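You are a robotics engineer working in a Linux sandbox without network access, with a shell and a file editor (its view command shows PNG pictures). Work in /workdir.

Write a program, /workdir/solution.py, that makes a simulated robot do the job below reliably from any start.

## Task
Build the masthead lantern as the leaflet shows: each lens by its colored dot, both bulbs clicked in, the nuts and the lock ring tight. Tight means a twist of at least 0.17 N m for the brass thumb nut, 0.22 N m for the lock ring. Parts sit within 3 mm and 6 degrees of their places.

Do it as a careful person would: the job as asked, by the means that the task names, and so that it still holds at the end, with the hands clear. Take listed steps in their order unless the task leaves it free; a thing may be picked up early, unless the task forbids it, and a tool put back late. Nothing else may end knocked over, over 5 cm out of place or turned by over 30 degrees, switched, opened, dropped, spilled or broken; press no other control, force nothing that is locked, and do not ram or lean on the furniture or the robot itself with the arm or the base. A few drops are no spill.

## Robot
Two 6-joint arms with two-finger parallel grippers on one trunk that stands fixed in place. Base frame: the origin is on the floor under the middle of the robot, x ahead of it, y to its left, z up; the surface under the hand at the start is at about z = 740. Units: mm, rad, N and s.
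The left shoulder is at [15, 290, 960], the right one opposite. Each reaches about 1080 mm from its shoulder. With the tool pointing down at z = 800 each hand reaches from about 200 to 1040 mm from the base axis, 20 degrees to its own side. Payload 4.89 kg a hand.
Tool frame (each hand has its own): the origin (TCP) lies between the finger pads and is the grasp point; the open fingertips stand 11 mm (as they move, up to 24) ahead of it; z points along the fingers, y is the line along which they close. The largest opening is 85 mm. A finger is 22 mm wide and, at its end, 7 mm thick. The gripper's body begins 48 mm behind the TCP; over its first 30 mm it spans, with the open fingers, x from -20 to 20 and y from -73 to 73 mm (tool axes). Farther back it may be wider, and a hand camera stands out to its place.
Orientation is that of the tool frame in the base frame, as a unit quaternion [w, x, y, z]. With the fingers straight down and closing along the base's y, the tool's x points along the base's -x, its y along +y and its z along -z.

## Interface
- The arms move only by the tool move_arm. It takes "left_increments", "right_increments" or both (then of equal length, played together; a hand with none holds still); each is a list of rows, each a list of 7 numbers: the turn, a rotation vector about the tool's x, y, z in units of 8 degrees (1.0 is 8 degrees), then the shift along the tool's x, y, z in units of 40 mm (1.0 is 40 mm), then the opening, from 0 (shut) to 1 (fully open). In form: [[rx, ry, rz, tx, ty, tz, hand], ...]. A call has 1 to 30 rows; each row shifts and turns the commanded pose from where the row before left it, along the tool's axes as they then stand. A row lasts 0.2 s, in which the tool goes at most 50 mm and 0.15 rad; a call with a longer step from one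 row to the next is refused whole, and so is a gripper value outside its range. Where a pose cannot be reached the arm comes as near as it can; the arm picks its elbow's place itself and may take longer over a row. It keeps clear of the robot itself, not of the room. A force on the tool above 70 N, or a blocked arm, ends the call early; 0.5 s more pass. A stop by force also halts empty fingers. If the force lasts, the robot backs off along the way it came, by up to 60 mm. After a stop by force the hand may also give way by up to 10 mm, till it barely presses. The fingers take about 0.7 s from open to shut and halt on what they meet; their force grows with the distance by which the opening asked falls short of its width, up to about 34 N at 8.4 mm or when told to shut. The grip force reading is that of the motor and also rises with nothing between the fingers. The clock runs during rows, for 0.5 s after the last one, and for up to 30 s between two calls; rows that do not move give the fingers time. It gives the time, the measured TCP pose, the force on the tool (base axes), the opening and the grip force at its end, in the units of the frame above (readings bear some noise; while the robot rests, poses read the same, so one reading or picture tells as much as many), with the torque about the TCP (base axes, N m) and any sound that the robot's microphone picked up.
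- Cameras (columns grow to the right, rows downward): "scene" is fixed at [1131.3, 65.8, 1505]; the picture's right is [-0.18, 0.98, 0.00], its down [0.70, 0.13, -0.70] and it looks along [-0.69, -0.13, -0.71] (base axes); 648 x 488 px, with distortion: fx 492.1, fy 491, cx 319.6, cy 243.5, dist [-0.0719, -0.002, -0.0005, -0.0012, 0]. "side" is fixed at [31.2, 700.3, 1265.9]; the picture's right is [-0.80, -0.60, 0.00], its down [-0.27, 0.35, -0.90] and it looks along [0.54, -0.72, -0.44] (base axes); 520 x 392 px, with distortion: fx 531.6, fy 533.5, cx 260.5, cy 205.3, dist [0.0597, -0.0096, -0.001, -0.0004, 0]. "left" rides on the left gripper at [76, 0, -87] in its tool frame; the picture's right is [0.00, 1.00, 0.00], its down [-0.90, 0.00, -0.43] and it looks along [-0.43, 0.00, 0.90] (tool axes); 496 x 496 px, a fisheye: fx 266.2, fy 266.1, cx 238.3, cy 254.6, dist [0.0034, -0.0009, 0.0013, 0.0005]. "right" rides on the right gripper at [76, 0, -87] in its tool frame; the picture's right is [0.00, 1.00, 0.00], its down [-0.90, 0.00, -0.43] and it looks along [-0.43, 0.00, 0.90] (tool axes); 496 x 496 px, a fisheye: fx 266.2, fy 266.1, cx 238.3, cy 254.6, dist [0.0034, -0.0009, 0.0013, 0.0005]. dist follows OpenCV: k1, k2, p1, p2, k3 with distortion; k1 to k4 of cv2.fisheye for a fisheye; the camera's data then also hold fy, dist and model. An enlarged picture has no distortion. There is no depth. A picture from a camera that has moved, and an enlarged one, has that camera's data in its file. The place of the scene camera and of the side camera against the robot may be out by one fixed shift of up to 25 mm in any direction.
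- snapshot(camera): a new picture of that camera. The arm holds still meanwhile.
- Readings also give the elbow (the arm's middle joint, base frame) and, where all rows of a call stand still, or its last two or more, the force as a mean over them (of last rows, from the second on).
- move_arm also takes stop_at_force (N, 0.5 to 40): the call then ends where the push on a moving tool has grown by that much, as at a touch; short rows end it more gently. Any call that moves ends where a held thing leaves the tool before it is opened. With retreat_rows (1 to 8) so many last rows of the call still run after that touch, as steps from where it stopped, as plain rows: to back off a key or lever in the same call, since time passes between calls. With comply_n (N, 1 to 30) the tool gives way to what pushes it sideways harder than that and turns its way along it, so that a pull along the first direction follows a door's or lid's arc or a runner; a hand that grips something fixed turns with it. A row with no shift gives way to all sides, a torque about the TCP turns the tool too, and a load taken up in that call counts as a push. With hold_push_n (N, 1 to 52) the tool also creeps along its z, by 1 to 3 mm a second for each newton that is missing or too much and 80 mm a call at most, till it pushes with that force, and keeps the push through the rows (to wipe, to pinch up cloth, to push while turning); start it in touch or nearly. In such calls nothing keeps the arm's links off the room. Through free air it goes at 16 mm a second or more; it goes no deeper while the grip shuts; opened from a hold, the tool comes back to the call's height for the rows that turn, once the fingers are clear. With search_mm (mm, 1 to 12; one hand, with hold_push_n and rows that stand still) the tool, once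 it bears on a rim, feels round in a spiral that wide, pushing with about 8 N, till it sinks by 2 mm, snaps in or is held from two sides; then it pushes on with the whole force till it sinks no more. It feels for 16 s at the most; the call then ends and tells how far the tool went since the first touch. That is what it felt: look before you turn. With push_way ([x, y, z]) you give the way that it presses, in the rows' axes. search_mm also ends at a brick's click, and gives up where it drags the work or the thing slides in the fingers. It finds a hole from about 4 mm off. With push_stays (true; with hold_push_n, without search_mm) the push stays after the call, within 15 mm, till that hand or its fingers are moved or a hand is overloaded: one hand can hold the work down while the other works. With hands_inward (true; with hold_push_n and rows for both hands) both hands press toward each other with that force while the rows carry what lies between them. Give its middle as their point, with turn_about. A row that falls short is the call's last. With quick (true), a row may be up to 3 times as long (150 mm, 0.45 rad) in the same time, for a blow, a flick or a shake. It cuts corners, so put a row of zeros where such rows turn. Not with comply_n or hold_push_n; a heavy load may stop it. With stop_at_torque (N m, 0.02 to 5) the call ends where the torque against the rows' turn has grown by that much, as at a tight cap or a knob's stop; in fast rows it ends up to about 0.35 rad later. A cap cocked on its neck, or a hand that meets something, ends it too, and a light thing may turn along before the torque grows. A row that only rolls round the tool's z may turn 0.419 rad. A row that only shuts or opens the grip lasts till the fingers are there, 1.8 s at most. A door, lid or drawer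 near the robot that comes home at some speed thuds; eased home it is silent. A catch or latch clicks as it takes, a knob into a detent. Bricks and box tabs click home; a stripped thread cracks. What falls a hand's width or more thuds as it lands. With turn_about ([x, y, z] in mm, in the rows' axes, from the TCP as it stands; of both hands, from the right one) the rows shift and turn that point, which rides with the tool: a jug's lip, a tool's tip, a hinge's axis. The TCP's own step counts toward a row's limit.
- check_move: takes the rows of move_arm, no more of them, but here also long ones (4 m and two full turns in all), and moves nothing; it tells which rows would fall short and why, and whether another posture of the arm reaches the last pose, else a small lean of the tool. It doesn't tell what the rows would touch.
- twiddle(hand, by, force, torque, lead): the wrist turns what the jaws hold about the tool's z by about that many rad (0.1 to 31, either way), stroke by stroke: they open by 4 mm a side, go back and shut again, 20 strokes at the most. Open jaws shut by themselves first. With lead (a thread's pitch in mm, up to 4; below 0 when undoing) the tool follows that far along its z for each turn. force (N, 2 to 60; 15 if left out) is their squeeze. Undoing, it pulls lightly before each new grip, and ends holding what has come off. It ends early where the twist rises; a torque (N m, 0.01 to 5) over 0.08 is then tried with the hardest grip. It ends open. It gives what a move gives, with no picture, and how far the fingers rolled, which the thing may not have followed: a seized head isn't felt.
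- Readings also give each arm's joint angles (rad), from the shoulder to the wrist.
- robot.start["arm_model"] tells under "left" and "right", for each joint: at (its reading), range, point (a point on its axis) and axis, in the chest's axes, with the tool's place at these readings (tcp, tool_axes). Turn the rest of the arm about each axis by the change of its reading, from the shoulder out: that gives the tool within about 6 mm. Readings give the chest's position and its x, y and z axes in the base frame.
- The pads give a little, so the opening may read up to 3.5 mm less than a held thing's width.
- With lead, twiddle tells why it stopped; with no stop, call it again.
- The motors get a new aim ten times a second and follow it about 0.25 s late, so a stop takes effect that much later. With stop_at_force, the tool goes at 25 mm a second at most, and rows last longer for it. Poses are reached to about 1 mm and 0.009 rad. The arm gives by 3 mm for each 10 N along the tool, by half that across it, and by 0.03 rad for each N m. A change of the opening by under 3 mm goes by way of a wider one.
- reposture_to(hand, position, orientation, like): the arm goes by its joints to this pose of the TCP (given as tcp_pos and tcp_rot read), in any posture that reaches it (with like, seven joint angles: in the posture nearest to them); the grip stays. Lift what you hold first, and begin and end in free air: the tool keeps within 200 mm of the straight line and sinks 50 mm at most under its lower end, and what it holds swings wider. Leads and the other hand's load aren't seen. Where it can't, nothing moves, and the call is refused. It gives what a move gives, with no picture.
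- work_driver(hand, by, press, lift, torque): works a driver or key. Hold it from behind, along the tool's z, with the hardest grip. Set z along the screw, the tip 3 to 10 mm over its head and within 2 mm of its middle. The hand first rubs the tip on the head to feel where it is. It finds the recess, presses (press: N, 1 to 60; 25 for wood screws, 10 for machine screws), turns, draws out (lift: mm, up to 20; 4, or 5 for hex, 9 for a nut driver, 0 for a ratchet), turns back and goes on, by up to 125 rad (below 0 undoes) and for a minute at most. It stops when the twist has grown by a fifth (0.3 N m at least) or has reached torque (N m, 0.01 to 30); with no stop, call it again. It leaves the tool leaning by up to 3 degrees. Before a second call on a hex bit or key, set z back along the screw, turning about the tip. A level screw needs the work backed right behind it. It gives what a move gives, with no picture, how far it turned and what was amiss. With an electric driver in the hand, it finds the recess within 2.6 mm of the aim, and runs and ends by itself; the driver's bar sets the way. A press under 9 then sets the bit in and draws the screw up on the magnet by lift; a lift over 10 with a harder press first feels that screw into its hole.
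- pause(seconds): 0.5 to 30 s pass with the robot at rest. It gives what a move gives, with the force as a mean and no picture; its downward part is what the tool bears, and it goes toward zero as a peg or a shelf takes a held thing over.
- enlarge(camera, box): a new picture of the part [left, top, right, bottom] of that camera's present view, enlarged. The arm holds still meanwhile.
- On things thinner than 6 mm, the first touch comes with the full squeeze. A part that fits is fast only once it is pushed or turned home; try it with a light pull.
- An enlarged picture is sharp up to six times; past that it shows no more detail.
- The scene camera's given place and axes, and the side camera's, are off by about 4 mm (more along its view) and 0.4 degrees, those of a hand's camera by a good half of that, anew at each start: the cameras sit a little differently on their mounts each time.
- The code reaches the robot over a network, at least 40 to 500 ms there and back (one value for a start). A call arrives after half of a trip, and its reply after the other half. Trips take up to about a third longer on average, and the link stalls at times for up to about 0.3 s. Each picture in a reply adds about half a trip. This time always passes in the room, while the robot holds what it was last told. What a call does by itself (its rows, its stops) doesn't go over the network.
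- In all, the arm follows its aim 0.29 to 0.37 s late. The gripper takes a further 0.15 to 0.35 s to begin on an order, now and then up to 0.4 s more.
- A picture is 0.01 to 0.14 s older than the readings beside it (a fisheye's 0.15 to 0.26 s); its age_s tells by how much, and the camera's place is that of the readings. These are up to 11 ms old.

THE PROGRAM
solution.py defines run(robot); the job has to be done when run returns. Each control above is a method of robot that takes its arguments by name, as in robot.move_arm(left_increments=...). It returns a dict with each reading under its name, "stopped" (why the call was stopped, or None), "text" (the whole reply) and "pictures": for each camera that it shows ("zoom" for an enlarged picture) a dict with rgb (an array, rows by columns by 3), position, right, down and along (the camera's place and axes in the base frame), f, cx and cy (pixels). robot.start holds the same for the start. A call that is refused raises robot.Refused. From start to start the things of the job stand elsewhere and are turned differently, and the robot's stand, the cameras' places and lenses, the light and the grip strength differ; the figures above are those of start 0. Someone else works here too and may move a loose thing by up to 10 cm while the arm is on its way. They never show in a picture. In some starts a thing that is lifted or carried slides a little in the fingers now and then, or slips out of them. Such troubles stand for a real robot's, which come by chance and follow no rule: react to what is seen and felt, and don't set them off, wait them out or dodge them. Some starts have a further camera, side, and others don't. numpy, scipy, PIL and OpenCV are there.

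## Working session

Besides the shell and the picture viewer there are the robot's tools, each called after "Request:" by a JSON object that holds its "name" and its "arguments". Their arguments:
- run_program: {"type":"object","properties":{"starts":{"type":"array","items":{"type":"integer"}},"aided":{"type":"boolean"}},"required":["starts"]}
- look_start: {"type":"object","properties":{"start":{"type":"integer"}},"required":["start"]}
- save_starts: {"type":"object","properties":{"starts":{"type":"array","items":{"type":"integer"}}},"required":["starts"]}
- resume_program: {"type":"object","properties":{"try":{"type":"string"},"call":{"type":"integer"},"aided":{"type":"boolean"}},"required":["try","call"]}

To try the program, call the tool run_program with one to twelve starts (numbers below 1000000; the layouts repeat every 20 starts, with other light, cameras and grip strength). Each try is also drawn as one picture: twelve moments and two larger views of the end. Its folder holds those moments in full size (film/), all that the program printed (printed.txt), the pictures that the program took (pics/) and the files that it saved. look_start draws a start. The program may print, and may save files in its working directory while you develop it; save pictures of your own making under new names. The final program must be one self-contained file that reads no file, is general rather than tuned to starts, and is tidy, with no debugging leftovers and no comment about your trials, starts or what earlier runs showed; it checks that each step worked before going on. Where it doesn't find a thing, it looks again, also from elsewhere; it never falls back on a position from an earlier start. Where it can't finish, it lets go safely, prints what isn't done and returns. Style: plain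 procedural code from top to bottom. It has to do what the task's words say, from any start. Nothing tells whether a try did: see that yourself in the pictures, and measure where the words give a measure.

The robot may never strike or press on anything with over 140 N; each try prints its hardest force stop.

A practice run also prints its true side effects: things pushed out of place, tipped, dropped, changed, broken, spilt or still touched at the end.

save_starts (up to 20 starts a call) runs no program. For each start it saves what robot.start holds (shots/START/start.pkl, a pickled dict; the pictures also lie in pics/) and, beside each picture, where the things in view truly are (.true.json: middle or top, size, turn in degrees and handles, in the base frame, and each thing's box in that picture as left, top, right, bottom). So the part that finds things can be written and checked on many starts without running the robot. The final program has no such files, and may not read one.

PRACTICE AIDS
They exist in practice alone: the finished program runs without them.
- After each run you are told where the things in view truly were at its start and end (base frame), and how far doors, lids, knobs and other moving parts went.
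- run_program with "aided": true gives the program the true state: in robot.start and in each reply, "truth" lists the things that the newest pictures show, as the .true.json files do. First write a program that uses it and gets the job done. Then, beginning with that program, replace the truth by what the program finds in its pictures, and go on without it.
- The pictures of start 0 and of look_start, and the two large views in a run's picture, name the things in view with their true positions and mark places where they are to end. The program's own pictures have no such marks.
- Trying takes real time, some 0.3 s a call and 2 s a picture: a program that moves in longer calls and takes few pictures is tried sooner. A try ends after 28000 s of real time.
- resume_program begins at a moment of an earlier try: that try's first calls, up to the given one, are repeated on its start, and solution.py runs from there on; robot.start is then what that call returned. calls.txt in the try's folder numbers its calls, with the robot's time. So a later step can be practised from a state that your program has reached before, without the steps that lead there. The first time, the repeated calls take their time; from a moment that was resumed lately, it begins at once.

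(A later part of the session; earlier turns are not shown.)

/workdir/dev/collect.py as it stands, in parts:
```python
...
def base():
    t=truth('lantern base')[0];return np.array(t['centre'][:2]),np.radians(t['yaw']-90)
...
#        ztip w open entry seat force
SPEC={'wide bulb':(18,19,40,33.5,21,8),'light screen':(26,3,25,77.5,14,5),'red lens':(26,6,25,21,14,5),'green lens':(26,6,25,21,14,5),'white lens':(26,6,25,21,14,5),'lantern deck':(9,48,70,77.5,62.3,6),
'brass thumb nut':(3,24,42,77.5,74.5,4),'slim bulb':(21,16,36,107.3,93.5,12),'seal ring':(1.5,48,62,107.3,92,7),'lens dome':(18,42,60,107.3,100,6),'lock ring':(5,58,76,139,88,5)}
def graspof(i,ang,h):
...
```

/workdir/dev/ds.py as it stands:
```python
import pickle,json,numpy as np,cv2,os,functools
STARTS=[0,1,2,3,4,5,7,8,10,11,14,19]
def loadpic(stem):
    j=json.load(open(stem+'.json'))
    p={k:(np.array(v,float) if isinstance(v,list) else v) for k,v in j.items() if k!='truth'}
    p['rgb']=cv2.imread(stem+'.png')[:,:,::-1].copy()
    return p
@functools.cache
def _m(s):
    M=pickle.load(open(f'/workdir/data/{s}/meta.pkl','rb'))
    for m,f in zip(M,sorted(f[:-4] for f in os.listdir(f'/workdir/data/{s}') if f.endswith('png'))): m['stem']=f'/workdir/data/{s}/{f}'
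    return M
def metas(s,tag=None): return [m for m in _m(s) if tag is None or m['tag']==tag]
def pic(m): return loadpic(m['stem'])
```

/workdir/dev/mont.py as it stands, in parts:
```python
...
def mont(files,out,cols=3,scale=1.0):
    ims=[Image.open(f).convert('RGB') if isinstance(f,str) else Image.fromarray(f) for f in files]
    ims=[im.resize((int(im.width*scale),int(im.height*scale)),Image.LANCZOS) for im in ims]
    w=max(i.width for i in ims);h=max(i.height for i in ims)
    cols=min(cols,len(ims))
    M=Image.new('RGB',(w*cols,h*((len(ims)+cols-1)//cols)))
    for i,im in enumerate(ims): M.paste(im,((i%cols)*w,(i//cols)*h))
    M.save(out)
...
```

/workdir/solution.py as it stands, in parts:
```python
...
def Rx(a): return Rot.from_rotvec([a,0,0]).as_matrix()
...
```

View /workdir/tmp/a.png

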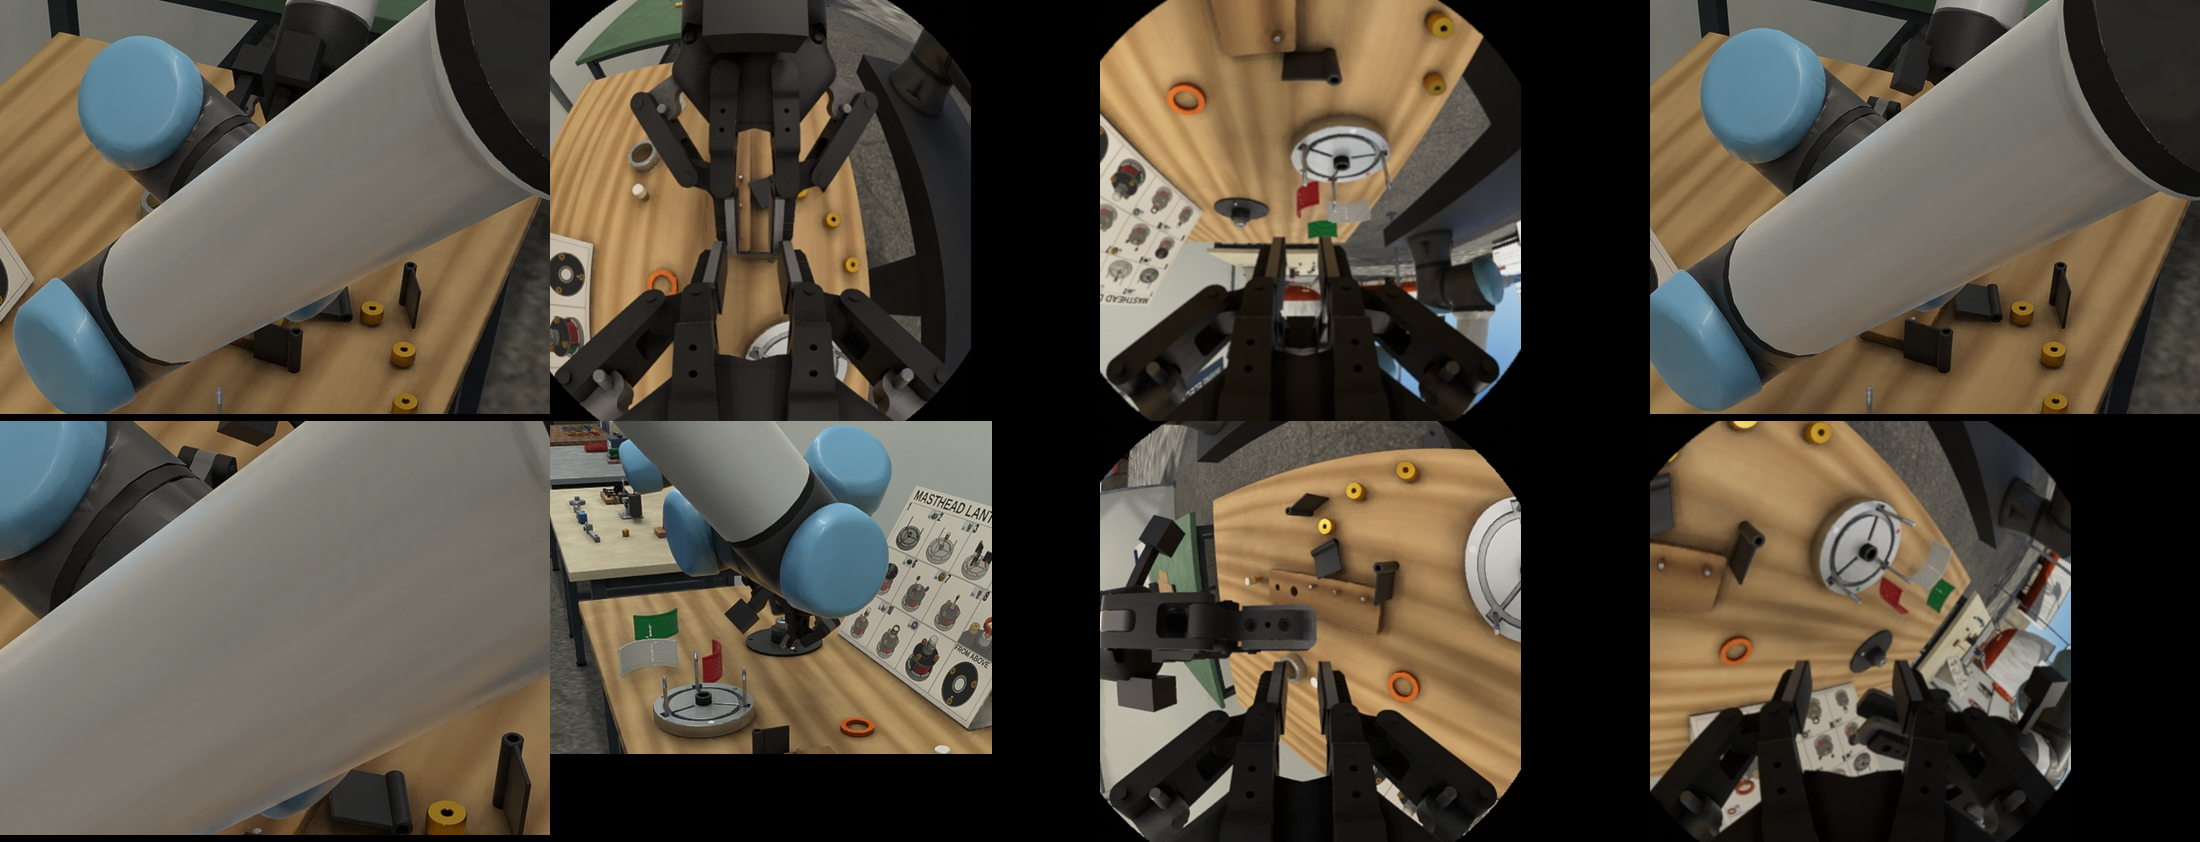

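```bash
cd /workdir
mkdir -p dev/src && cat > dev/src/a_shapes.py <<'EOF'
"""Builds the masthead lantern with two arms and their hand cameras.

Lengths are in mm and angles in rad. A pose is a 4 x 4 matrix. A part's own frame has its
origin in its foot and its z pointing to its top.
"""
from collections import namedtuple

import cv2
import numpy as np
from numpy import pi, radians
from numpy.linalg import inv, norm
from scipy.optimize import least_squares
from scipy.spatial.transform import Rotation

# ---------------------------------------------------------------- poses


def shift(x=0.0, y=0.0, z=0.0):
    pose = np.eye(4)
    pose[:3, 3] = x, y, z
    return pose


def turn(x=0.0, y=0.0, z=0.0):
    pose = np.eye(4)
    pose[:3, :3] = cv2.Rodrigues(np.array([x, y, z], float))[0]
    return pose


def twist(six):
    return shift(*six[3:]) @ turn(*six[:3])


def rotvec(pose):
    return Rotation.from_matrix(pose[:3, :3]).as_rotvec()


def apply(pose, points):
    return np.asarray(points) @ pose[:3, :3].T + pose[:3, 3]


def wrap(angle):
    return (angle + pi) % (2 * pi) - pi


def yaw_of(pose):
    return np.arctan2(-pose[0, 1], pose[1, 1])


def tilt_of(pose):
    return np.arccos(np.clip(pose[2, 2], -1, 1))


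def apart(a, b):
    return norm(a[:3, 3] - b[:3, 3])


# ---------------------------------------------------------------- shapes

# A solid is a piece of a tube about z. Its axis lies `out` from the origin in the direction
# `angle`, and it spans `span` to either side of that direction. With no height it is a marking.
Solid = namedtuple("Solid", "inner outer low high out angle span", defaults=(0.0, 0.0, pi))


def slab(near, far, half, low, high, angle=0.0):
    """A box, made as a narrow piece of a very wide tube."""
    wide = 1e4
    return Solid(wide + near, wide + far, low, high, -wide, angle, half / wide)


TABLE = 740.0
STUD_CIRCLE = 60.4
STUD_ANGLES = radians([0, 112.5, -112.5])
DOT_ANGLES = {"red lens": radians(56.25), "green lens": radians(-56.25), "white lens": pi}
STUDS = [Solid(0, 3, 14, 77.5, STUD_CIRCLE, angle) for angle in STUD_ANGLES]
SHAPES = {
    "base": [Solid(0, 71.7, 0, 20.8), Solid(49.7, 58.3, 20.8, 20.8), Solid(8.5, 12, 20.8, 33.5), *STUDS,
             *[Solid(0, 4, 21, 21, 64.5, angle) for angle in DOT_ANGLES.values()],
             *[slab(15, 49, 3.2, 20.8, 20.8, angle) for angle in STUD_ANGLES]],
    "studs": STUDS,
    "wide bulb": [Solid(0, 9.5, 13, 35), Solid(0, 7.5, 0, 13)],
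    "screen": [Solid(3.8, 6.5, 0, 48), slab(6, 42.5, 1.5, 0, 48)],
    "red lens": [Solid(51, 57, 0, 48, -54, 0, radians(49))],
    "green lens": [Solid(51, 57, 0, 48, -54, 0, radians(49))],
    "white lens": [Solid(51, 57, 0, 48, -54, 0, radians(60.3))],
    "deck": [Solid(0, 70, 0, 5), Solid(0, 24.2, 5, 29.5), Solid(6, 15, 29.5, 45),
             *[Solid(0, 4, 5, 5, STUD_CIRCLE, angle) for angle in STUD_ANGLES]],
    "nut": [Solid(3.7, 11.8, 0, 16)],
    "slim bulb": [Solid(0, 8, 16, 37), Solid(0, 5.4, 0, 16)],
    "seal": [Solid(15.65, 24, 0, 8)],
    "dome": [Solid(0, 21, 4, 39), Solid(0, 24, 0, 4)],
    "lock ring": [Solid(22, 28.7, 0, 23)],
}


def tip_ahead(opening):
    """How far the fingertips stand ahead of the TCP."""
    return 24 - 0.924 * (57 - np.sqrt(57 ** 2 - (opening / 2 - 5) ** 2))


def hand_shape(opening):
    half, tip = opening / 2, tip_ahead(opening)
    solids = [slab(-60, 100, 38, -150, -62)]
    for side in (pi / 2, -pi / 2):
        solids += [slab(half, half + 8, 11.5, tip - 38, tip + 0.5, side),
                   slab(half + 3, half + 16, 14, tip - 50, tip - 18, side),
                   slab(half / 2 + 2, half / 2 + 52, 20, -80, tip - 44, side)]
    return solids


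def solid_points(solid, radius, angle, z):
    radius, angle, z = np.broadcast_arrays(radius, angle + solid.angle, z)
    return np.stack([solid.out * np.cos(solid.angle) + radius * np.cos(angle),
                     solid.out * np.sin(solid.angle) + radius * np.sin(angle), z], -1)


def outside(shape, points):
    """About how far each point lies outside the shape; below zero inside it."""
    x, y, z = np.moveaxis(points, -1, 0)
    least = np.full(z.shape, np.inf)
    for solid in shape:
        if solid.high > solid.low:
            cos, sin = np.cos(solid.angle), np.sin(solid.angle)
            ahead, aside = x * cos + y * sin - solid.out, y * cos - x * sin
            radius = np.sqrt(ahead ** 2 + aside ** 2)
            gap = np.maximum(radius - solid.outer, np.maximum(solid.low - z, z - solid.high))
            if solid.inner:
                gap = np.maximum(gap, solid.inner - radius)
            if solid.span < pi:
                gap = np.maximum(gap, abs(aside) * np.cos(solid.span) - ahead * np.sin(solid.span))
            least = np.minimum(least, gap)
    return least


def edge_points(shape, eye, spacing=1.5):
    """Points along the edges and the outline that a shape shows to an eye, and their directions."""
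    lines = []
    for solid in shape:
        radii = {solid.inner, solid.outer} - {0}
        heights = {solid.low, solid.high}
        upward = np.linspace(solid.low, solid.high, int((solid.high - solid.low) / spacing) + 1)
        for radius in radii:
            count = max(int(2 * solid.span * radius / spacing), int(8 * solid.span)) + 2
            lines += [solid_points(solid, radius, np.linspace(-solid.span, solid.span, count), z) for z in heights]
        if solid.span < pi:
            across = np.linspace(solid.inner, solid.outer, int((solid.outer - solid.inner) / spacing) + 1)
            for end in (-solid.span, solid.span):
                lines += [solid_points(solid, across, end, z) for z in heights]
                lines += [solid_points(solid, radius, end, upward) for radius in radii]
        x, y, _ = eye - solid_points(solid, 0, 0, 0)
        graze = np.arccos(min(1, solid.outer / max(np.hypot(x, y), 1e-6)))
        for angle in wrap(np.arctan2(y, x) - solid.angle + np.array([graze, -graze])):
            if graze and abs(angle) < solid.span:
                lines.append(solid_points(solid, solid.outer, angle, upward))
    return (np.vstack([(line[1:] + line[:-1]) / 2 for line in lines]),
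            np.vstack([line[1:] - line[:-1] for line in lines]))


EOF
cat > dev/src/b_fit.py <<'EOF'
# ---------------------------------------------------------------- fitting shapes to pictures

# A view is a dict: the picture (rgb), the camera's pose (eye) and lens (f, centre), the hand
# that took it and that hand's pose (tool) and opening.


def project(view, points):
    seen = apply(inv(view["eye"]), points)
    return seen[..., :2] / np.maximum(seen[..., 2:], 1) * view["f"] + view["centre"]


def sample(image, pixels):
    pixels = pixels.astype(np.float32)
    return cv2.remap(image, pixels[..., 0], pixels[..., 1], cv2.INTER_LINEAR, borderMode=cv2.BORDER_REPLICATE)


def in_picture(view, pixels):
    return ((pixels > 2) & (pixels < np.array(view["rgb"].shape[1::-1]) - 3)).all(-1)


def visible_edges(name, pose, view, others):
    """The part's edge points that neither it, the hand nor the others (shape, pose) hide."""
    eye = apply(inv(pose), view["eye"][:3, 3])
    points, directions = edge_points(SHAPES[name], eye)
    keep = np.flatnonzero(in_picture(view, project(view, apply(pose, points))))
    screens = [(SHAPES[name], pose, -0.15), *[(shape, at, 0.5) for shape, at in others],
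               (hand_shape(view["opening"]), view["tool"], 0.7)]
    steps = np.r_[0.6, 1.3, np.arange(2, 20, 1.5), np.arange(20, 80, 3)]
    for shape, at, margin in screens:
        rays = eye - points[keep]
        lengths = norm(rays, axis=1, keepdims=True)
        start = np.maximum(lengths - 140, 0) if at is view["tool"] else 0
        along = points[keep, None] + rays[:, None] * ((start + steps) / lengths)[..., None]
        keep = keep[(outside(shape, apply(inv(at) @ pose, along)) > margin).all(1)]
    return points[keep], directions[keep]


def match_edges(view, pose, points, directions, reach):
    """For each edge point: the likeliest edge pixel within reach, the normal (mm per pixel), a weight."""
    if not len(points):
        return np.zeros((0, 2)), np.zeros((0, 2)), np.zeros(0)
    world = apply(pose, points)
    pixels = project(view, world)
    along = project(view, apply(pose, points + 0.1 * directions)) - pixels
    stretch = norm(along, axis=1) + 1e-9
    along /= stretch[:, None]
    normal = along[:, ::-1] * [1, -1]
    scale = view["f"] / apply(inv(view["eye"]), world)[:, 2]
    window = np.maximum(reach * scale, 2.0)[:, None]
    offsets = np.arange(-np.ceil(window.max()) - 2, np.ceil(window.max()) + 3)
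    across = pixels[:, None] + normal[:, None] * offsets[:, None]
    profile = sum(sample(view["smooth"], across + side * along[:, None]) for side in (-1.5, 0, 1.5)) / 3
    slope = norm(np.gradient(profile, axis=1), axis=2)
    sideways = norm(sample(view["smooth"], across + along[:, None])
                    - sample(view["smooth"], across - along[:, None]), axis=2) / 2
    contrast = np.maximum(slope - sideways, 0) / (profile.mean(2) + 25)
    before, here, after = slope[:, :-2], slope[:, 1:-1], slope[:, 2:]
    peaks = contrast[:, 1:-1] * ((here > before) & (here >= after) & (abs(offsets[1:-1]) <= window))
    best = np.arange(len(points)), (np.sqrt(peaks) * np.exp(-(offsets[1:-1] / window) ** 2)).argmax(1)
    bend = np.minimum(before[best] - 2 * here[best] + after[best], -1e-6)
    found = offsets[1:-1][best[1]] + np.clip((before[best] - after[best]) / (2 * bend), -0.5, 0.5)
    weight = np.clip((peaks[best] - 0.015) / 0.04, 0, 1)
    return pixels + normal * found[:, None], normal / scale[:, None], weight


def misfit(view, pose, points, match):
    pixels, normal, _ = match
    return ((project(view, apply(pose, points)) - pixels) * normal).sum(1)


def fit(name, guess, views, doubt, reach=3.0, others=()):
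    """Refines a pose on the edges in the views. `doubt` is how far the guess may be off: about
    and along the part's x, y and z. Gives the pose and the share of its edges that were found."""
    six, doubt = np.zeros(6), np.maximum(doubt, 1e-5)
    nudges = np.diag([1e-4] * 3 + [1e-2] * 3)
    for step, window in enumerate(np.r_[np.geomspace(reach, 0.8, 6), 0.8]):
        if step % 3 == 0:
            edges = [visible_edges(name, guess @ twist(six), view, others) for view in views]
        matches = [match_edges(view, guess @ twist(six), *edge, window) for view, edge in zip(views, edges)]
        strength = np.concatenate([match[2] for match in matches])
        if len(strength) < 12:
            return guess, 0.0
        errors = [np.concatenate([misfit(view, guess @ twist(six + nudge), edge[0], match)
                                  for view, edge, match in zip(views, edges, matches)])
                  for nudge in [np.zeros(6), *nudges]]
        error = errors[0]
        slopes = (np.array(errors[1:]) - error).T / nudges.diagonal()
        for _ in range(4):
            weight = 5 * strength / (1 + (error / (0.35 * window)) ** 2)
            change = np.linalg.solve(slopes.T * weight @ slopes + np.diag(doubt ** -2),
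                                     -slopes.T @ (weight * error) - six / doubt ** 2)
            six, error = six + change, error + slopes @ change
    return guess @ twist(six), float(np.mean(strength * np.exp(-(error / 0.7) ** 2)))


EOF
cat > dev/lab.py <<'EOF'
import sys,glob; sys.path.insert(0,'/workdir/dev')
from ds import *; from mont import mont
np.set_printoptions(precision=2,suppress=True,linewidth=200)
for _f in sorted(glob.glob('/workdir/dev/src/*.py')): exec(compile(open(_f).read(),_f,'exec'))
def given(p):
    E=np.eye(4);E[:3,:3]=Rotation.from_matrix(np.stack([p['right'],p['down'],p['along']],1)).as_matrix();E[:3,3]=p['position'];return E
CAL=pickle.load(open('/workdir/dev/cal.pkl','rb')) if os.path.exists('/workdir/dev/cal.pkl') else {}
def mkview(s,m,cal=True):
    p=pic(m);T=np.eye(4);T[:3,3],T[:3,:3]=m['tcp']
    v=dict(rgb=p['rgb'],f=p['f'],centre=np.array([p['cx'],p['cy']]),tool=T,opening=m['w'],hand=m['h'],eye=given(p),given=given(p))
    v['smooth']=cv2.GaussianBlur(v['rgb'].astype(np.float32),(0,0),0.8)
    if cal and (s,m['h']) in CAL: v['eye']=T@CAL[s,m['h']]
    return v
NAME={'lantern base':'base','light screen':'screen','lantern deck':'deck','seal ring':'seal','lens dome':'dome','brass thumb nut':'nut'}
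def tpose(t):
    n=NAME.get(t['name'],t['name']);a=radians(t['yaw']);T=shift(*t['centre'][:2],t['foot_top_z'][0])
    if n in('base','deck'): return n,T@turn(z=a-pi/2)
    if n=='screen': return n,T@turn(z=a+pi)@shift(-18)
    if n.endswith('lens'): return n,T@turn(z=a)@shift((31 if 'white' in n else 23)/2-2.9)
    return n,T
def overlay(v,items,others=(),scale=2,crop=True,size=None):
    im=cv2.resize(v['rgb'],None,fx=scale,fy=scale,interpolation=cv2.INTER_CUBIC);allu=[]
    for n,T in items:
        P,D=visible_edges(n,T,v,others)
        if not len(P): continue
        mt=match_edges(v,T,P,D,0.8);e=misfit(v,T,P,mt);q=mt[2]*np.exp(-(e/.7)**2)
        u=(project(v,apply(T,P))+.5)*scale-.5;allu.append(u)
        for (x,y),k in zip(u,q): cv2.circle(im,(int(x*16),int(y*16)),14,(0,255,255) if k>.5 else (255,0,255),-1,cv2.LINE_AA,4)
    if crop and allu:
        u=np.vstack(allu);c=(u.min(0)+u.max(0))/2;r=int((u.max(0)-u.min(0)).max()/2+25)
        im=cv2.getRectSubPix(im,(2*r,2*r),(float(c[0]),float(c[1])))
    return cv2.resize(im,(size,size),interpolation=cv2.INTER_AREA if size<len(im) else cv2.INTER_CUBIC) if size else im
EOF
cat > tmp/t1.py <<'EOF'
from lab import *
import time
L=[]
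for m in metas(5,'calib')[:6]:
    v=mkview(5,m);n,T=tpose(m['truth'][0]);t=time.time()
    T2,q=fit('base',T,[v],[0,0,.1,5,5,5],8);print(T2[:3,3]-T[:3,3],np.degrees(rotvec(inv(T)@T2)),q,time.time()-t)
    L.append(overlay(v,[('base',T2)],size=800))
mont([L[1],L[5]],'tmp/a.png',2)
EOF
PYTHONPATH=dev python3 tmp/t1.py
```

```text
Traceback (most recent call last):
  File "/workdir/tmp/t1.py", line 1, in <module>
    from lab import *
  File "/workdir/dev/lab.py", line 2, in <module>
    from ds import *; from mont import mont
    ^^^^^^^^^^^^^^^^
  File "/workdir/dev/ds.py", line 1, in <module>
    import pickle,json,numpy as np,cv2,os,functools
ModuleNotFoundError: No module named 'cv2'
```

View /workdir/tmp/a.png

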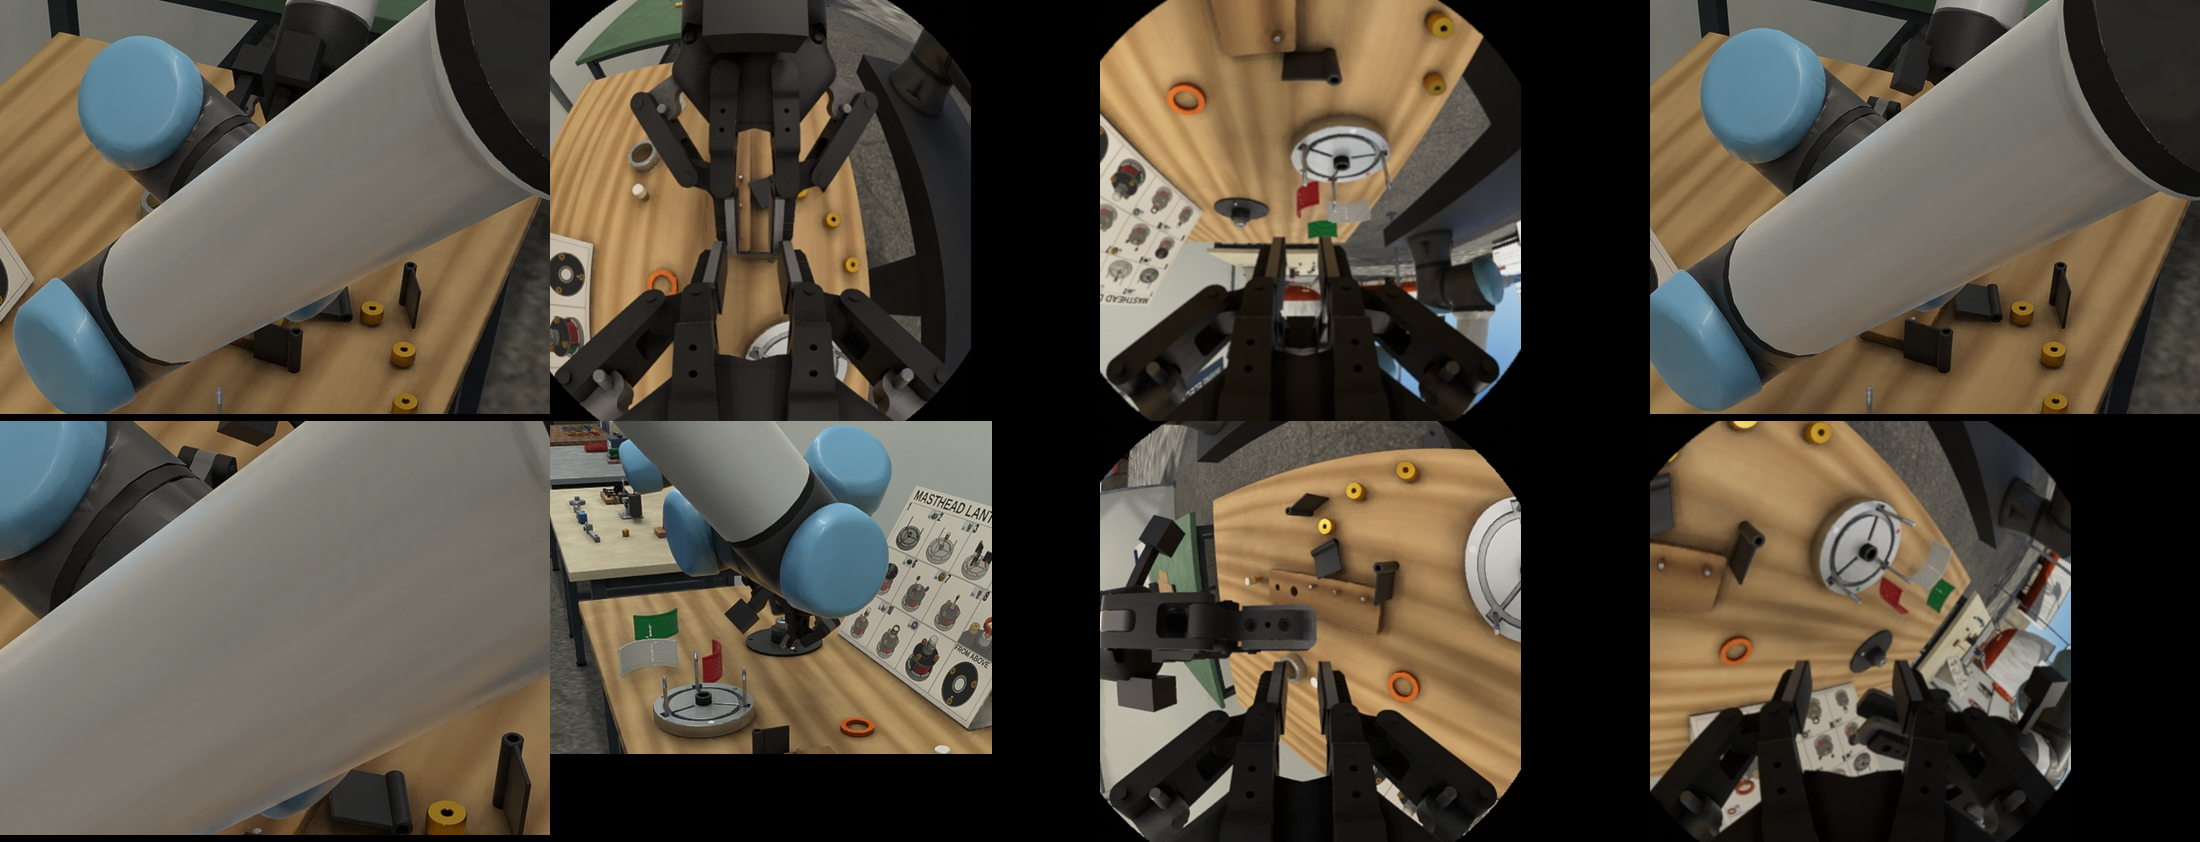

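```bash
cd /workdir && printf '#!/bin/sh\nrm -f /workdir/tmp/a.png\nOMP_NUM_THREADS=1 OPENBLAS_NUM_THREADS=1 PYTHONPATH=$PYTHONPATH:/workdir/dev exec python3 "$@"\n' > py && chmod +x py && ./py tmp/t1.py
```

```text
[3.73 0.62 0.92] [ 0.   -0.    0.14] 0.6996784961096275 0.12645316123962402
[3.55 0.23 1.19] [-0.    0.    0.19] 0.6857778422623254 0.10569477081298828
[ 3.41  0.1  -1.6 ] [-0.   -0.    0.24] 0.7885078328451288 0.08804488182067871
[-1.64  1.83  0.72] [-0.    0.    0.22] 0.785862570702097 0.0952303409576416
[-0.79 -3.42  0.33] [-0.   -0.    0.17] 0.7035889329307262 0.1027383804321289
[3.43 0.1  0.5 ] [ 0.   -0.    0.12] 0.7148012991092905 0.0966801643371582
```

View /workdir/tmp/a.png

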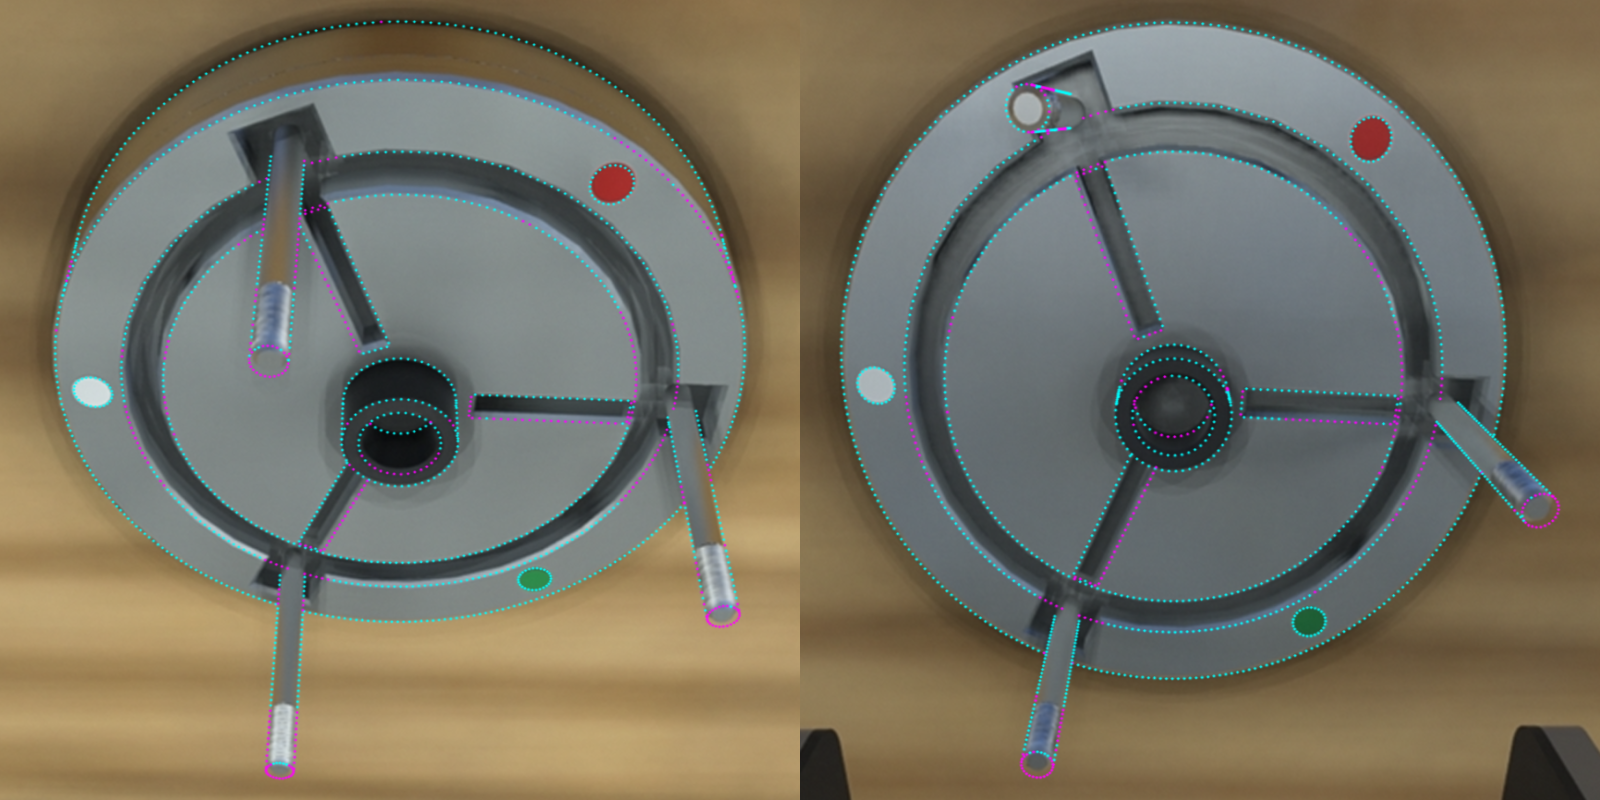

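```bash
cd /workdir && python3 - <<'EOF'
import re
p='dev/src/a_shapes.py';s=open(p).read()
s=s.replace('STUDS = [Solid(0, 3, 14, 77.5, STUD_CIRCLE, angle) for angle in STUD_ANGLES]','STUDS = [Solid(0, 2.3, 62, 77.5, STUD_CIRCLE, angle) for angle in STUD_ANGLES]')
s=s.replace('''*[slab(15, 49, 3.2, 20.8, 20.8, angle) for angle in STUD_ANGLES]],''','''*[Solid(0, 3, 14, 62, STUD_CIRCLE, angle) for angle in STUD_ANGLES],
             *[slab(58, 68.2, 8.2, 20.8, 20.8, angle) for angle in STUD_ANGLES]],''')
open(p,'w').write(s)
EOF
cat > tmp/t2.py <<'EOF'
from lab import *
M0=shift(76,0,-87)@turn(y=radians(-25.5))@turn(z=pi/2)
def calib(views,T,mode,freez=False,freef=False):
    data=[]
    for v in views:
        P,q=fit('base',T,[v],[0,0,.1,5,5,5],8)
        e=visible_edges('base',P,v,());mt=match_edges(v,P,*e,0.8)
        w=mt[2].copy()
        dot=e[0][:,2]==21
        if mode=='dots': w*=dot
        if mode=='mix': w*=np.where(dot,3,.3)
        data.append((v,e[0][w>0],(mt[0][w>0],mt[1][w>0],w[w>0])))
    def res(x):
        B=T@twist([0,0,x[6],x[7],x[8],x[9]*freez]);M=M0@twist(x[:6])
        return np.concatenate([misfit({**v,'eye':v['tool']@M,'f':v['f']*(1+freef*x[10])},B,P,mt)*np.sqrt(mt[2]) for v,P,mt in data]+[x[9:]*1e-3])
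    r=least_squares(res,np.zeros(11),loss='soft_l1',f_scale=.3,x_scale=[.01]*3+[1]*3+[.01,1,1,1,.01])
    return r.x,np.sqrt(np.mean(r.fun**2))
for mode,fz,ff in(('dots',0,0),('all',0,0),('mix',0,0),('mix',1,0),('mix',1,1)):
    D=[]
    for s in STARTS[:8]:
        X=[]
        for h in('left','right'):
            ms=[m for m in metas(s,'calib') if m['h']==h];V=[mkview(s,m,False) for m in ms];T=tpose(ms[0]['truth'][0])[1]
            x,r=calib(V,T,mode,fz,ff);X.append(np.r_[x*([1e3]*3+[1]*3+[57.3,1,1,1,1e3]),r])
        D.append(X)
    D=np.array(D)
    print(mode,fz,ff,'\n mean',D.mean((0,1)),'\n sd  ',D.std((0,1)),'\n L-R mean',(D[:,0]-D[:,1])[:,6:10].mean(0),'sd',(D[:,0]-D[:,1])[:,6:10].std(0))
EOF
time ./py tmp/t2.py
```

```text
dots 0 0 
 mean [ 0.08 -0.7   2.85  0.    0.52 -0.55  0.03 -0.05 -0.08  0.    0.    0.14] 
 sd   [2.34 3.14 5.81 0.99 1.46 2.11 0.47 0.19 0.26 0.   0.   0.03] 
 L-R mean [0.09 0.07 0.06 0.  ] sd [0.37 0.08 0.06 0.  ]
all 0 0 
 mean [ 0.33 -0.8   2.24  0.06  0.74 -1.27  0.07 -0.05 -0.09  0.    0.    0.34] 
 sd   [1.88 3.09 3.11 0.98 1.55 2.07 0.3  0.22 0.25 0.   0.   0.01] 
 L-R mean [0.16 0.07 0.03 0.  ] sd [0.24 0.07 0.09 0.  ]
mix 0 0 
 mean [ 0.2  -0.76  2.5   0.04  0.67 -1.12  0.05 -0.04 -0.09  0.    0.    0.2 ] 
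 sd   [1.95 3.04 3.01 0.98 1.53 2.08 0.3  0.21 0.24 0.   0.   0.01] 
 L-R mean [0.15 0.07 0.04 0.  ] sd [0.23 0.06 0.07 0.  ]
mix 1 0 
 mean [ 0.21 -0.72  2.33  0.03  0.67 -1.11  0.06 -0.03 -0.09 -0.    0.    0.2 ] 
 sd   [2.16 3.06 2.95 0.98 1.52 2.   0.3  0.21 0.24 0.33 0.   0.01] 
 L-R mean [ 0.15  0.08  0.03 -0.29] sd [0.22 0.08 0.07 0.34]
mix 1 1 
 mean [-0.27 -0.72  2.27  0.04  0.55 -0.5   0.07 -0.04 -0.09 -0.   -2.95  0.2 ] 
 sd   [2.22 3.08 2.98 0.97 1.52 2.14 0.3  0.21 0.24 0.33 1.73 0.01] 
 L-R mean [ 0.15  0.08  0.03 -0.29] sd [0.22 0.08 0.07 0.34]
real	1m2.813s
user	1m2.631s
sys	0m0.559s
```

```bash
cd /workdir && cat >> dev/src/b_fit.py <<'EOF'
NOMINAL_MOUNT = shift(76, 0, -87) @ turn(y=radians(-25.5)) @ turn(z=pi / 2)


def fit_mount(views, base):
    """The camera's true pose on its hand, and the base's pose, from views of the base."""
    sightings = []
    for view in views:
        pose, found = fit("base", base, [view], [0, 0, 0.1, 5, 5, 5], 9)
        points, directions = visible_edges("base", pose, view, ())
        pixels, normal, weight = match_edges(view, pose, points, directions, 0.8)
        on_dot = points[:, 2] == 21
        if found > 0.4:
            sightings.append((view, points, (pixels, normal, weight * np.where(on_dot, 3, 0.3))))
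    if len(sightings) < len(views) - 1:
        return None

    def errors(x):
        mount, pose = NOMINAL_MOUNT @ twist(x[:6]), base @ twist([0, 0, *x[6:], 0])
        return np.concatenate([x[:6] / [0.003, 0.003, 0.003, 2, 2, 3]] + [
            misfit({**view, "eye": view["tool"] @ mount}, pose, points, match) * np.sqrt(match[2])
            for view, points, match in sightings])

    x = least_squares(errors, np.zeros(9), loss="soft_l1", f_scale=0.3, x_scale="jac").x
    return NOMINAL_MOUNT @ twist(x[:6]), base @ twist([0, 0, *x[6:], 0])


EOF
cat > tmp/t2.py <<'EOF'
from lab import *
C={}
for s in STARTS:
    o=[]
    for h in('left','right'):
        ms=[m for m in metas(s,'calib') if m['h']==h];V=[mkview(s,m,False) for m in ms];T=tpose(ms[0]['truth'][0])[1]
        C[s,h],B=fit_mount(V,T);o+=[np.r_[B[:2,3]-T[:2,3],np.degrees(wrap(yaw_of(B)-yaw_of(T)))],C[s,h][:3,3]-[76,0,-87]]
    print(s,*o)
pickle.dump(C,open('dev/cal.pkl','wb'))
EOF
./py tmp/t2.py
cat > tmp/t3.py <<'EOF'
from lab import *
L=[];seen=set()
for m in metas(3,'pick'):
    v=mkview(3,m);n,T=tpose(m['truth'][m['i']])
    if n in seen or n=='green lens': continue
    seen.add(n)
    T2,q=fit(n,T,[v],[0,0,.1,3,3,0],3);print(n,T2[:3,3]-T[:3,3],np.degrees(rotvec(inv(T)@T2)),round(q,2))
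    L.append(overlay(v,[(n,T2)],size=400,scale=3))
mont(L,'tmp/a.png',5)
EOF
./py tmp/t3.py
```

```text
0 [-0.21  0.26  0.42] [ 1.52 -1.2  -1.23] [-0.1   0.24  0.22] [-3.42 -1.29  1.44]
1 [-0.03 -0.1   0.18] [0.96 1.08 0.01] [-0.15 -0.06  0.48] [-3.56  0.39 -1.23]
2 [-0.23 -0.27  0.15] [ 1.53  1.07 -4.29] [-0.26 -0.42  0.18] [-0.7   0.37  0.71]
3 [0.17 0.03 0.09] [ 1.21  0.18 -1.66] [ 0.34 -0.08  0.01] [-0.11  1.79 -3.  ]
4 [0.51 0.19 0.29] [-0.18 -1.39  1.32] [0.5  0.16 0.07] [-1.79  1.49 -0.12]
5 [ 0.01 -0.03 -0.21] [ 2.15 -0.23  0.39] [ 0.01 -0.11 -0.65] [-1.52 -0.63 -2.65]
7 [0.12 0.04 0.33] [ 1.38  0.44 -5.01] [0.14 0.14 0.37] [ 2.52 -0.11 -2.64]
8 [ 0.38 -0.2  -0.16] [-0.75 -0.99 -1.6 ] [ 0.47 -0.19 -0.3 ] [-1.26 -0.55 -1.23]
10 [0.38 0.65 0.15] [ 0.92  1.58 -4.65] [0.23 0.52 0.33] [ 3.65 -1.24 -7.42]
11 [-0.29 -0.2  -0.46] [-0.47 -2.3  -0.55] [-0.31 -0.17 -0.39] [-0.71  0.68 -4.29]
14 [ 0.01  0.1  -0.36] [-1.27  0.91  0.09] [-0.11  0.12 -0.27] [-0.32  0.52 -1.36]
19 [-0.39 -0.04 -0.23] [-0.85  0.5  -2.33] [-0.32 -0.26 -0.36] [-1.72 -1.91  4.12]
wide bulb [-0.67 -0.17 -0.  ] [ 0. -0.  0.] 0.79
screen [ 0.24 -0.14 -0.  ] [-0.   -0.   -0.63] 0.92
red lens [ 0.05  0.67 -0.  ] [ 0.   -0.    0.16] 0.66
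white lens [ 0.    0.24 -0.  ] [ 0.   -0.   -0.51] 0.59
deck [-0.1  -0.01  0.  ] [-0.    0.    0.04] 0.73
nut [ 0.51  0.4  -0.  ] [-0.  0.  0.] 0.68
slim bulb [-0.45 -0.3  -0.  ] [-0. -0.  0.] 0.81
seal [ 0.02 -0.61 -0.  ] [-0.    0.    0.04] 0.81
dome [ 0.1  -0.26 -0.  ] [-0.    0.    0.01] 0.66
lock ring [ 0.05 -0.32 -0.  ] [-0.   -0.    0.01] 0.81
```

View /workdir/tmp/a.png

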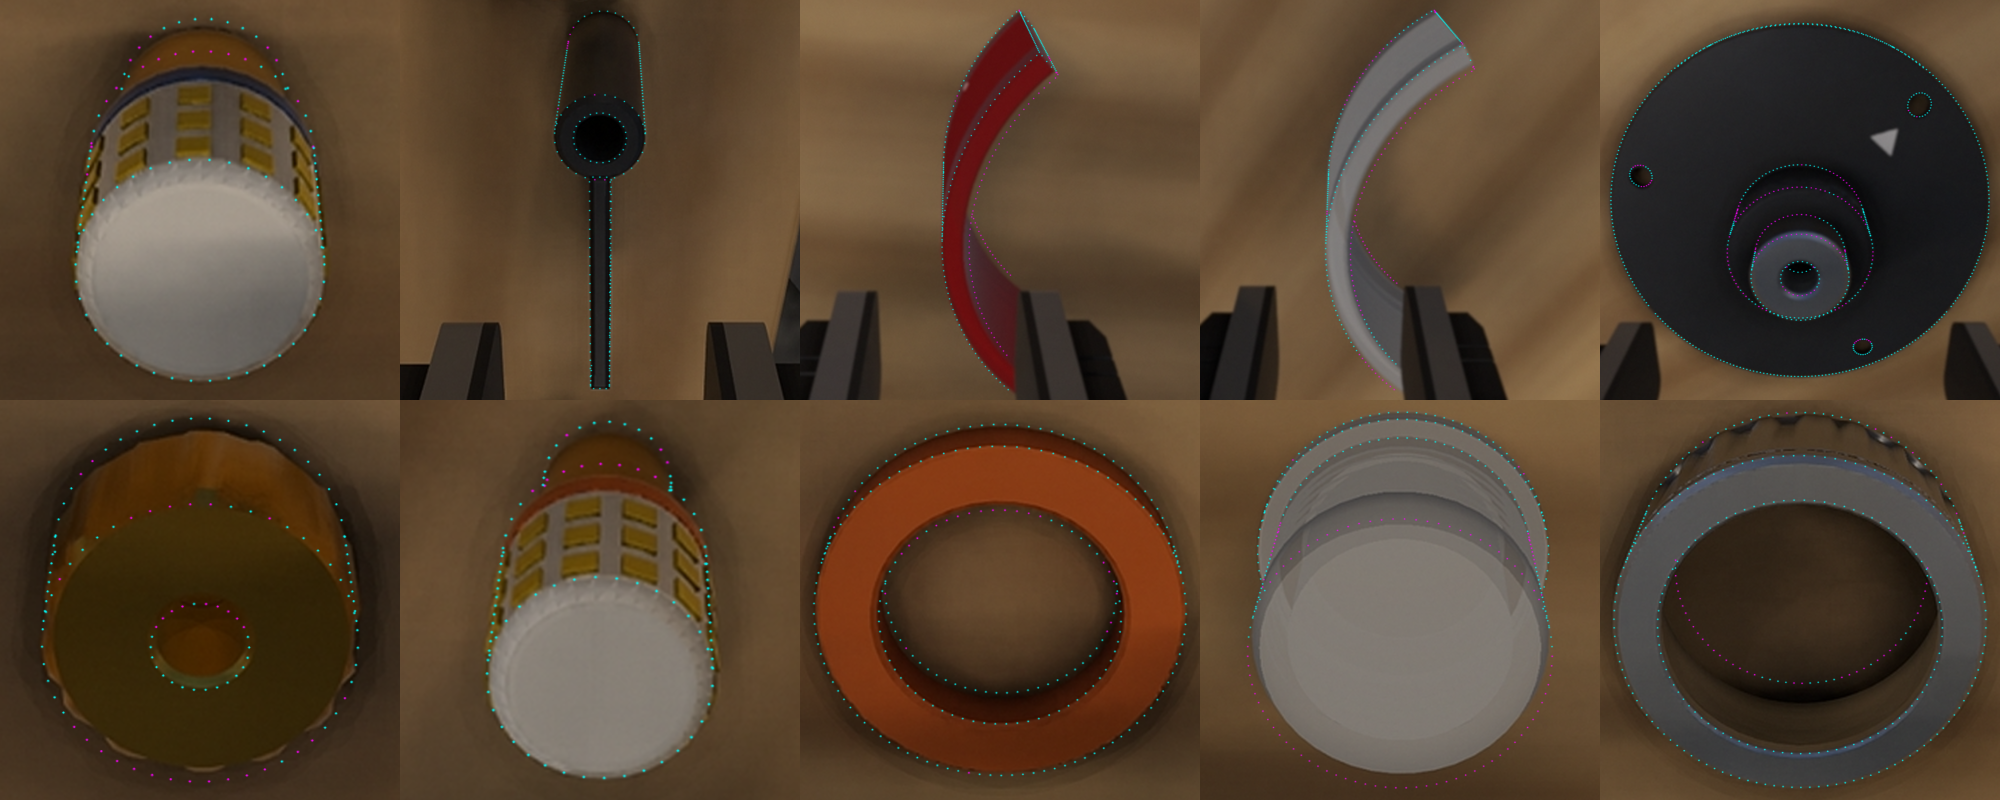

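```bash
cd /workdir && cat > tmp/t4.py <<'EOF'
from lab import *
G={'wide bulb':(lambda a,b,c,d,e:[Solid(0,a,b,c),Solid(0,d,e,b)],[9.3,15,35,7.0,0]),
'slim bulb':(lambda a,b,c,d,e:[Solid(0,a,b,c),Solid(0,d,e,b)],[7.8,18,37,5,0]),
'screen':(lambda a,b,c,d,e:[Solid(a,b,0,c),slab(6,d,e,0,c)],[3.8,6.5,48,42.5,1.5]),
'red lens':(lambda a,b,c,d:[Solid(a,b,0,c,-54,0,radians(d))],[51.7,56.7,48,49]),
'white lens':(lambda a,b,c,d:[Solid(a,b,0,c,-54,0,radians(d))],[51.7,56.7,48,60.3]),
'deck':(lambda a,b,c,d,e,f,g:[Solid(0,a,0,b),Solid(0,24.2,b,g),Solid(c,d,g,e),*[Solid(0,f,b,b,STUD_CIRCLE,t) for t in STUD_ANGLES]],[70,5,6,14.3,45,4,29.5]),
'nut':(lambda a,b,c,d:[Solid(a,b,d,c)],[3.7,11.3,16,0]),
'seal':(lambda a,b,c:[Solid(a,b,0,c)],[15.65,24,8]),
'dome':(lambda a,b,c,d,e,f:[Solid(0,a,c,b),Solid(0,d,e,c),Solid(0,f,0,e)],[19.6,39,33,21,4,24]),
'lock ring':(lambda a,b,c,d,e:[Solid(a,b,d,c),Solid(e,b,0,d)],[22,28.7,23,20,25])}
for n in sys.argv[1:]:
    mk,x=G[n];x=np.array(x,float);SHAPES[n]=mk(*x);D=[]
    for s in STARTS:
        k=0
        for m in metas(s):
            if m['tag'] in('pick','hover') and k<2:
                t=m['truth'][m['i']];nn,T=tpose(t)
                if nn==n and t['tilt']<2: D.append([mkview(s,m),T,T,m['tag']=='hover']);k+=1
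    def Q():
        o=[]
        for v,_,T,_ in D:
            P,d=visible_edges(n,T,v,())
            if len(P)<12: continue
            mt=match_edges(v,T,P,d,.8);o.append(np.mean(mt[2]*np.exp(-(misfit(v,T,P,mt)/.45)**2)))
        return np.mean(o)
    for st in(.6,.3,.3,.15,.1):
        for d in D: d[2]=fit(n,d[1],[d[0]],[0,0,.05,2,2,.4*d[3]],2)[0]
        q=Q()
        for i in range(len(x)):
            for sg in(1,-1):
                while 1:
                    y=x.copy();y[i]+=sg*st;SHAPES[n]=mk(*y);q2=Q()
                    if q2>q+.001: x,q=y,q2
                    else: break
        SHAPES[n]=mk(*x)
    print(n,x,round(q,2))
    for hv in(0,1):
        E=np.array([d[0]['tool'][:3,:3].T@(d[2][:3,3]-d[1][:3,3]) for d in D if d[3]==hv]);print('   ',E.mean(0),E.std(0))
EOF
(./py tmp/t4.py 'wide bulb' 'slim bulb' screen 'red lens' 'white lens' > tmp/o1 &  ./py tmp/t4.py deck nut seal dome 'lock ring' > tmp/o2; wait); cat tmp/o1 tmp/o2
```

```text
wide bulb [ 9.55 15.85 34.15  7.25  1.  ] 0.81
    [ 0.05  0.01 -0.  ] [0.28 0.38 0.  ]
    [-0.1   0.04  0.11] [0.31 0.29 0.08]
slim bulb [ 8.05 18.65 36.75  5.3   2.25] 0.8
    [0.26 0.16 0.  ] [0.18 0.4  0.  ]
    [0.65 0.08 0.03] [0.34 0.25 0.09]
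screen [ 3.65  6.5  48.   42.5   1.5 ] 0.9
    [0.05 0.12 0.  ] [0.33 0.34 0.  ]
    [-0.51  0.13  0.13] [0.29 0.45 0.12]
red lens [51.85 56.7  47.   49.  ] 0.77
    [ 0.11  0.07 -0.  ] [0.57 0.42 0.  ]
    [0.01 0.06 0.04] [0.5  0.41 0.08]
white lens [51.7  56.7  47.45 60.3 ] 0.8
    [ 0.4   0.09 -0.  ] [0.42 0.6  0.  ]
    [ 0.03  0.07 -0.01] [0.32 0.59 0.11]
deck [70.    5.45  5.7  15.35 44.1   4.   31.  ] 0.78
    [ 0.33 -0.15 -0.  ] [0.36 0.25 0.  ]
    [-0.11  0.03 -0.47] [0.27 0.17 0.46]
nut [ 3.85 11.2  16.   -0.1 ] 0.63
    [-0.21  0.12 -0.  ] [0.4  0.38 0.  ]
    [-0.76 -0.1   0.21] [0.46 0.28 0.08]
seal [16.7 23.7  8. ] 0.73
    [-0.33 -0.14  0.  ] [0.38 0.35 0.  ]
    [-0.31  0.05  0.26] [0.4  0.39 0.31]
dome [19.5  37.65 33.   21.15  4.3  24.  ] 0.68
    [-0.43  0.12  0.  ] [0.27 0.44 0.  ]
    [-0.39  0.21  0.09] [0.31 0.35 0.22]
lock ring [21.7 29.  22.3 20.3 25.9] 0.76
    [-0.3  -0.12  0.  ] [0.36 0.37 0.  ]
    [-0.54  0.02  0.14] [0.37 0.31 0.29]
```

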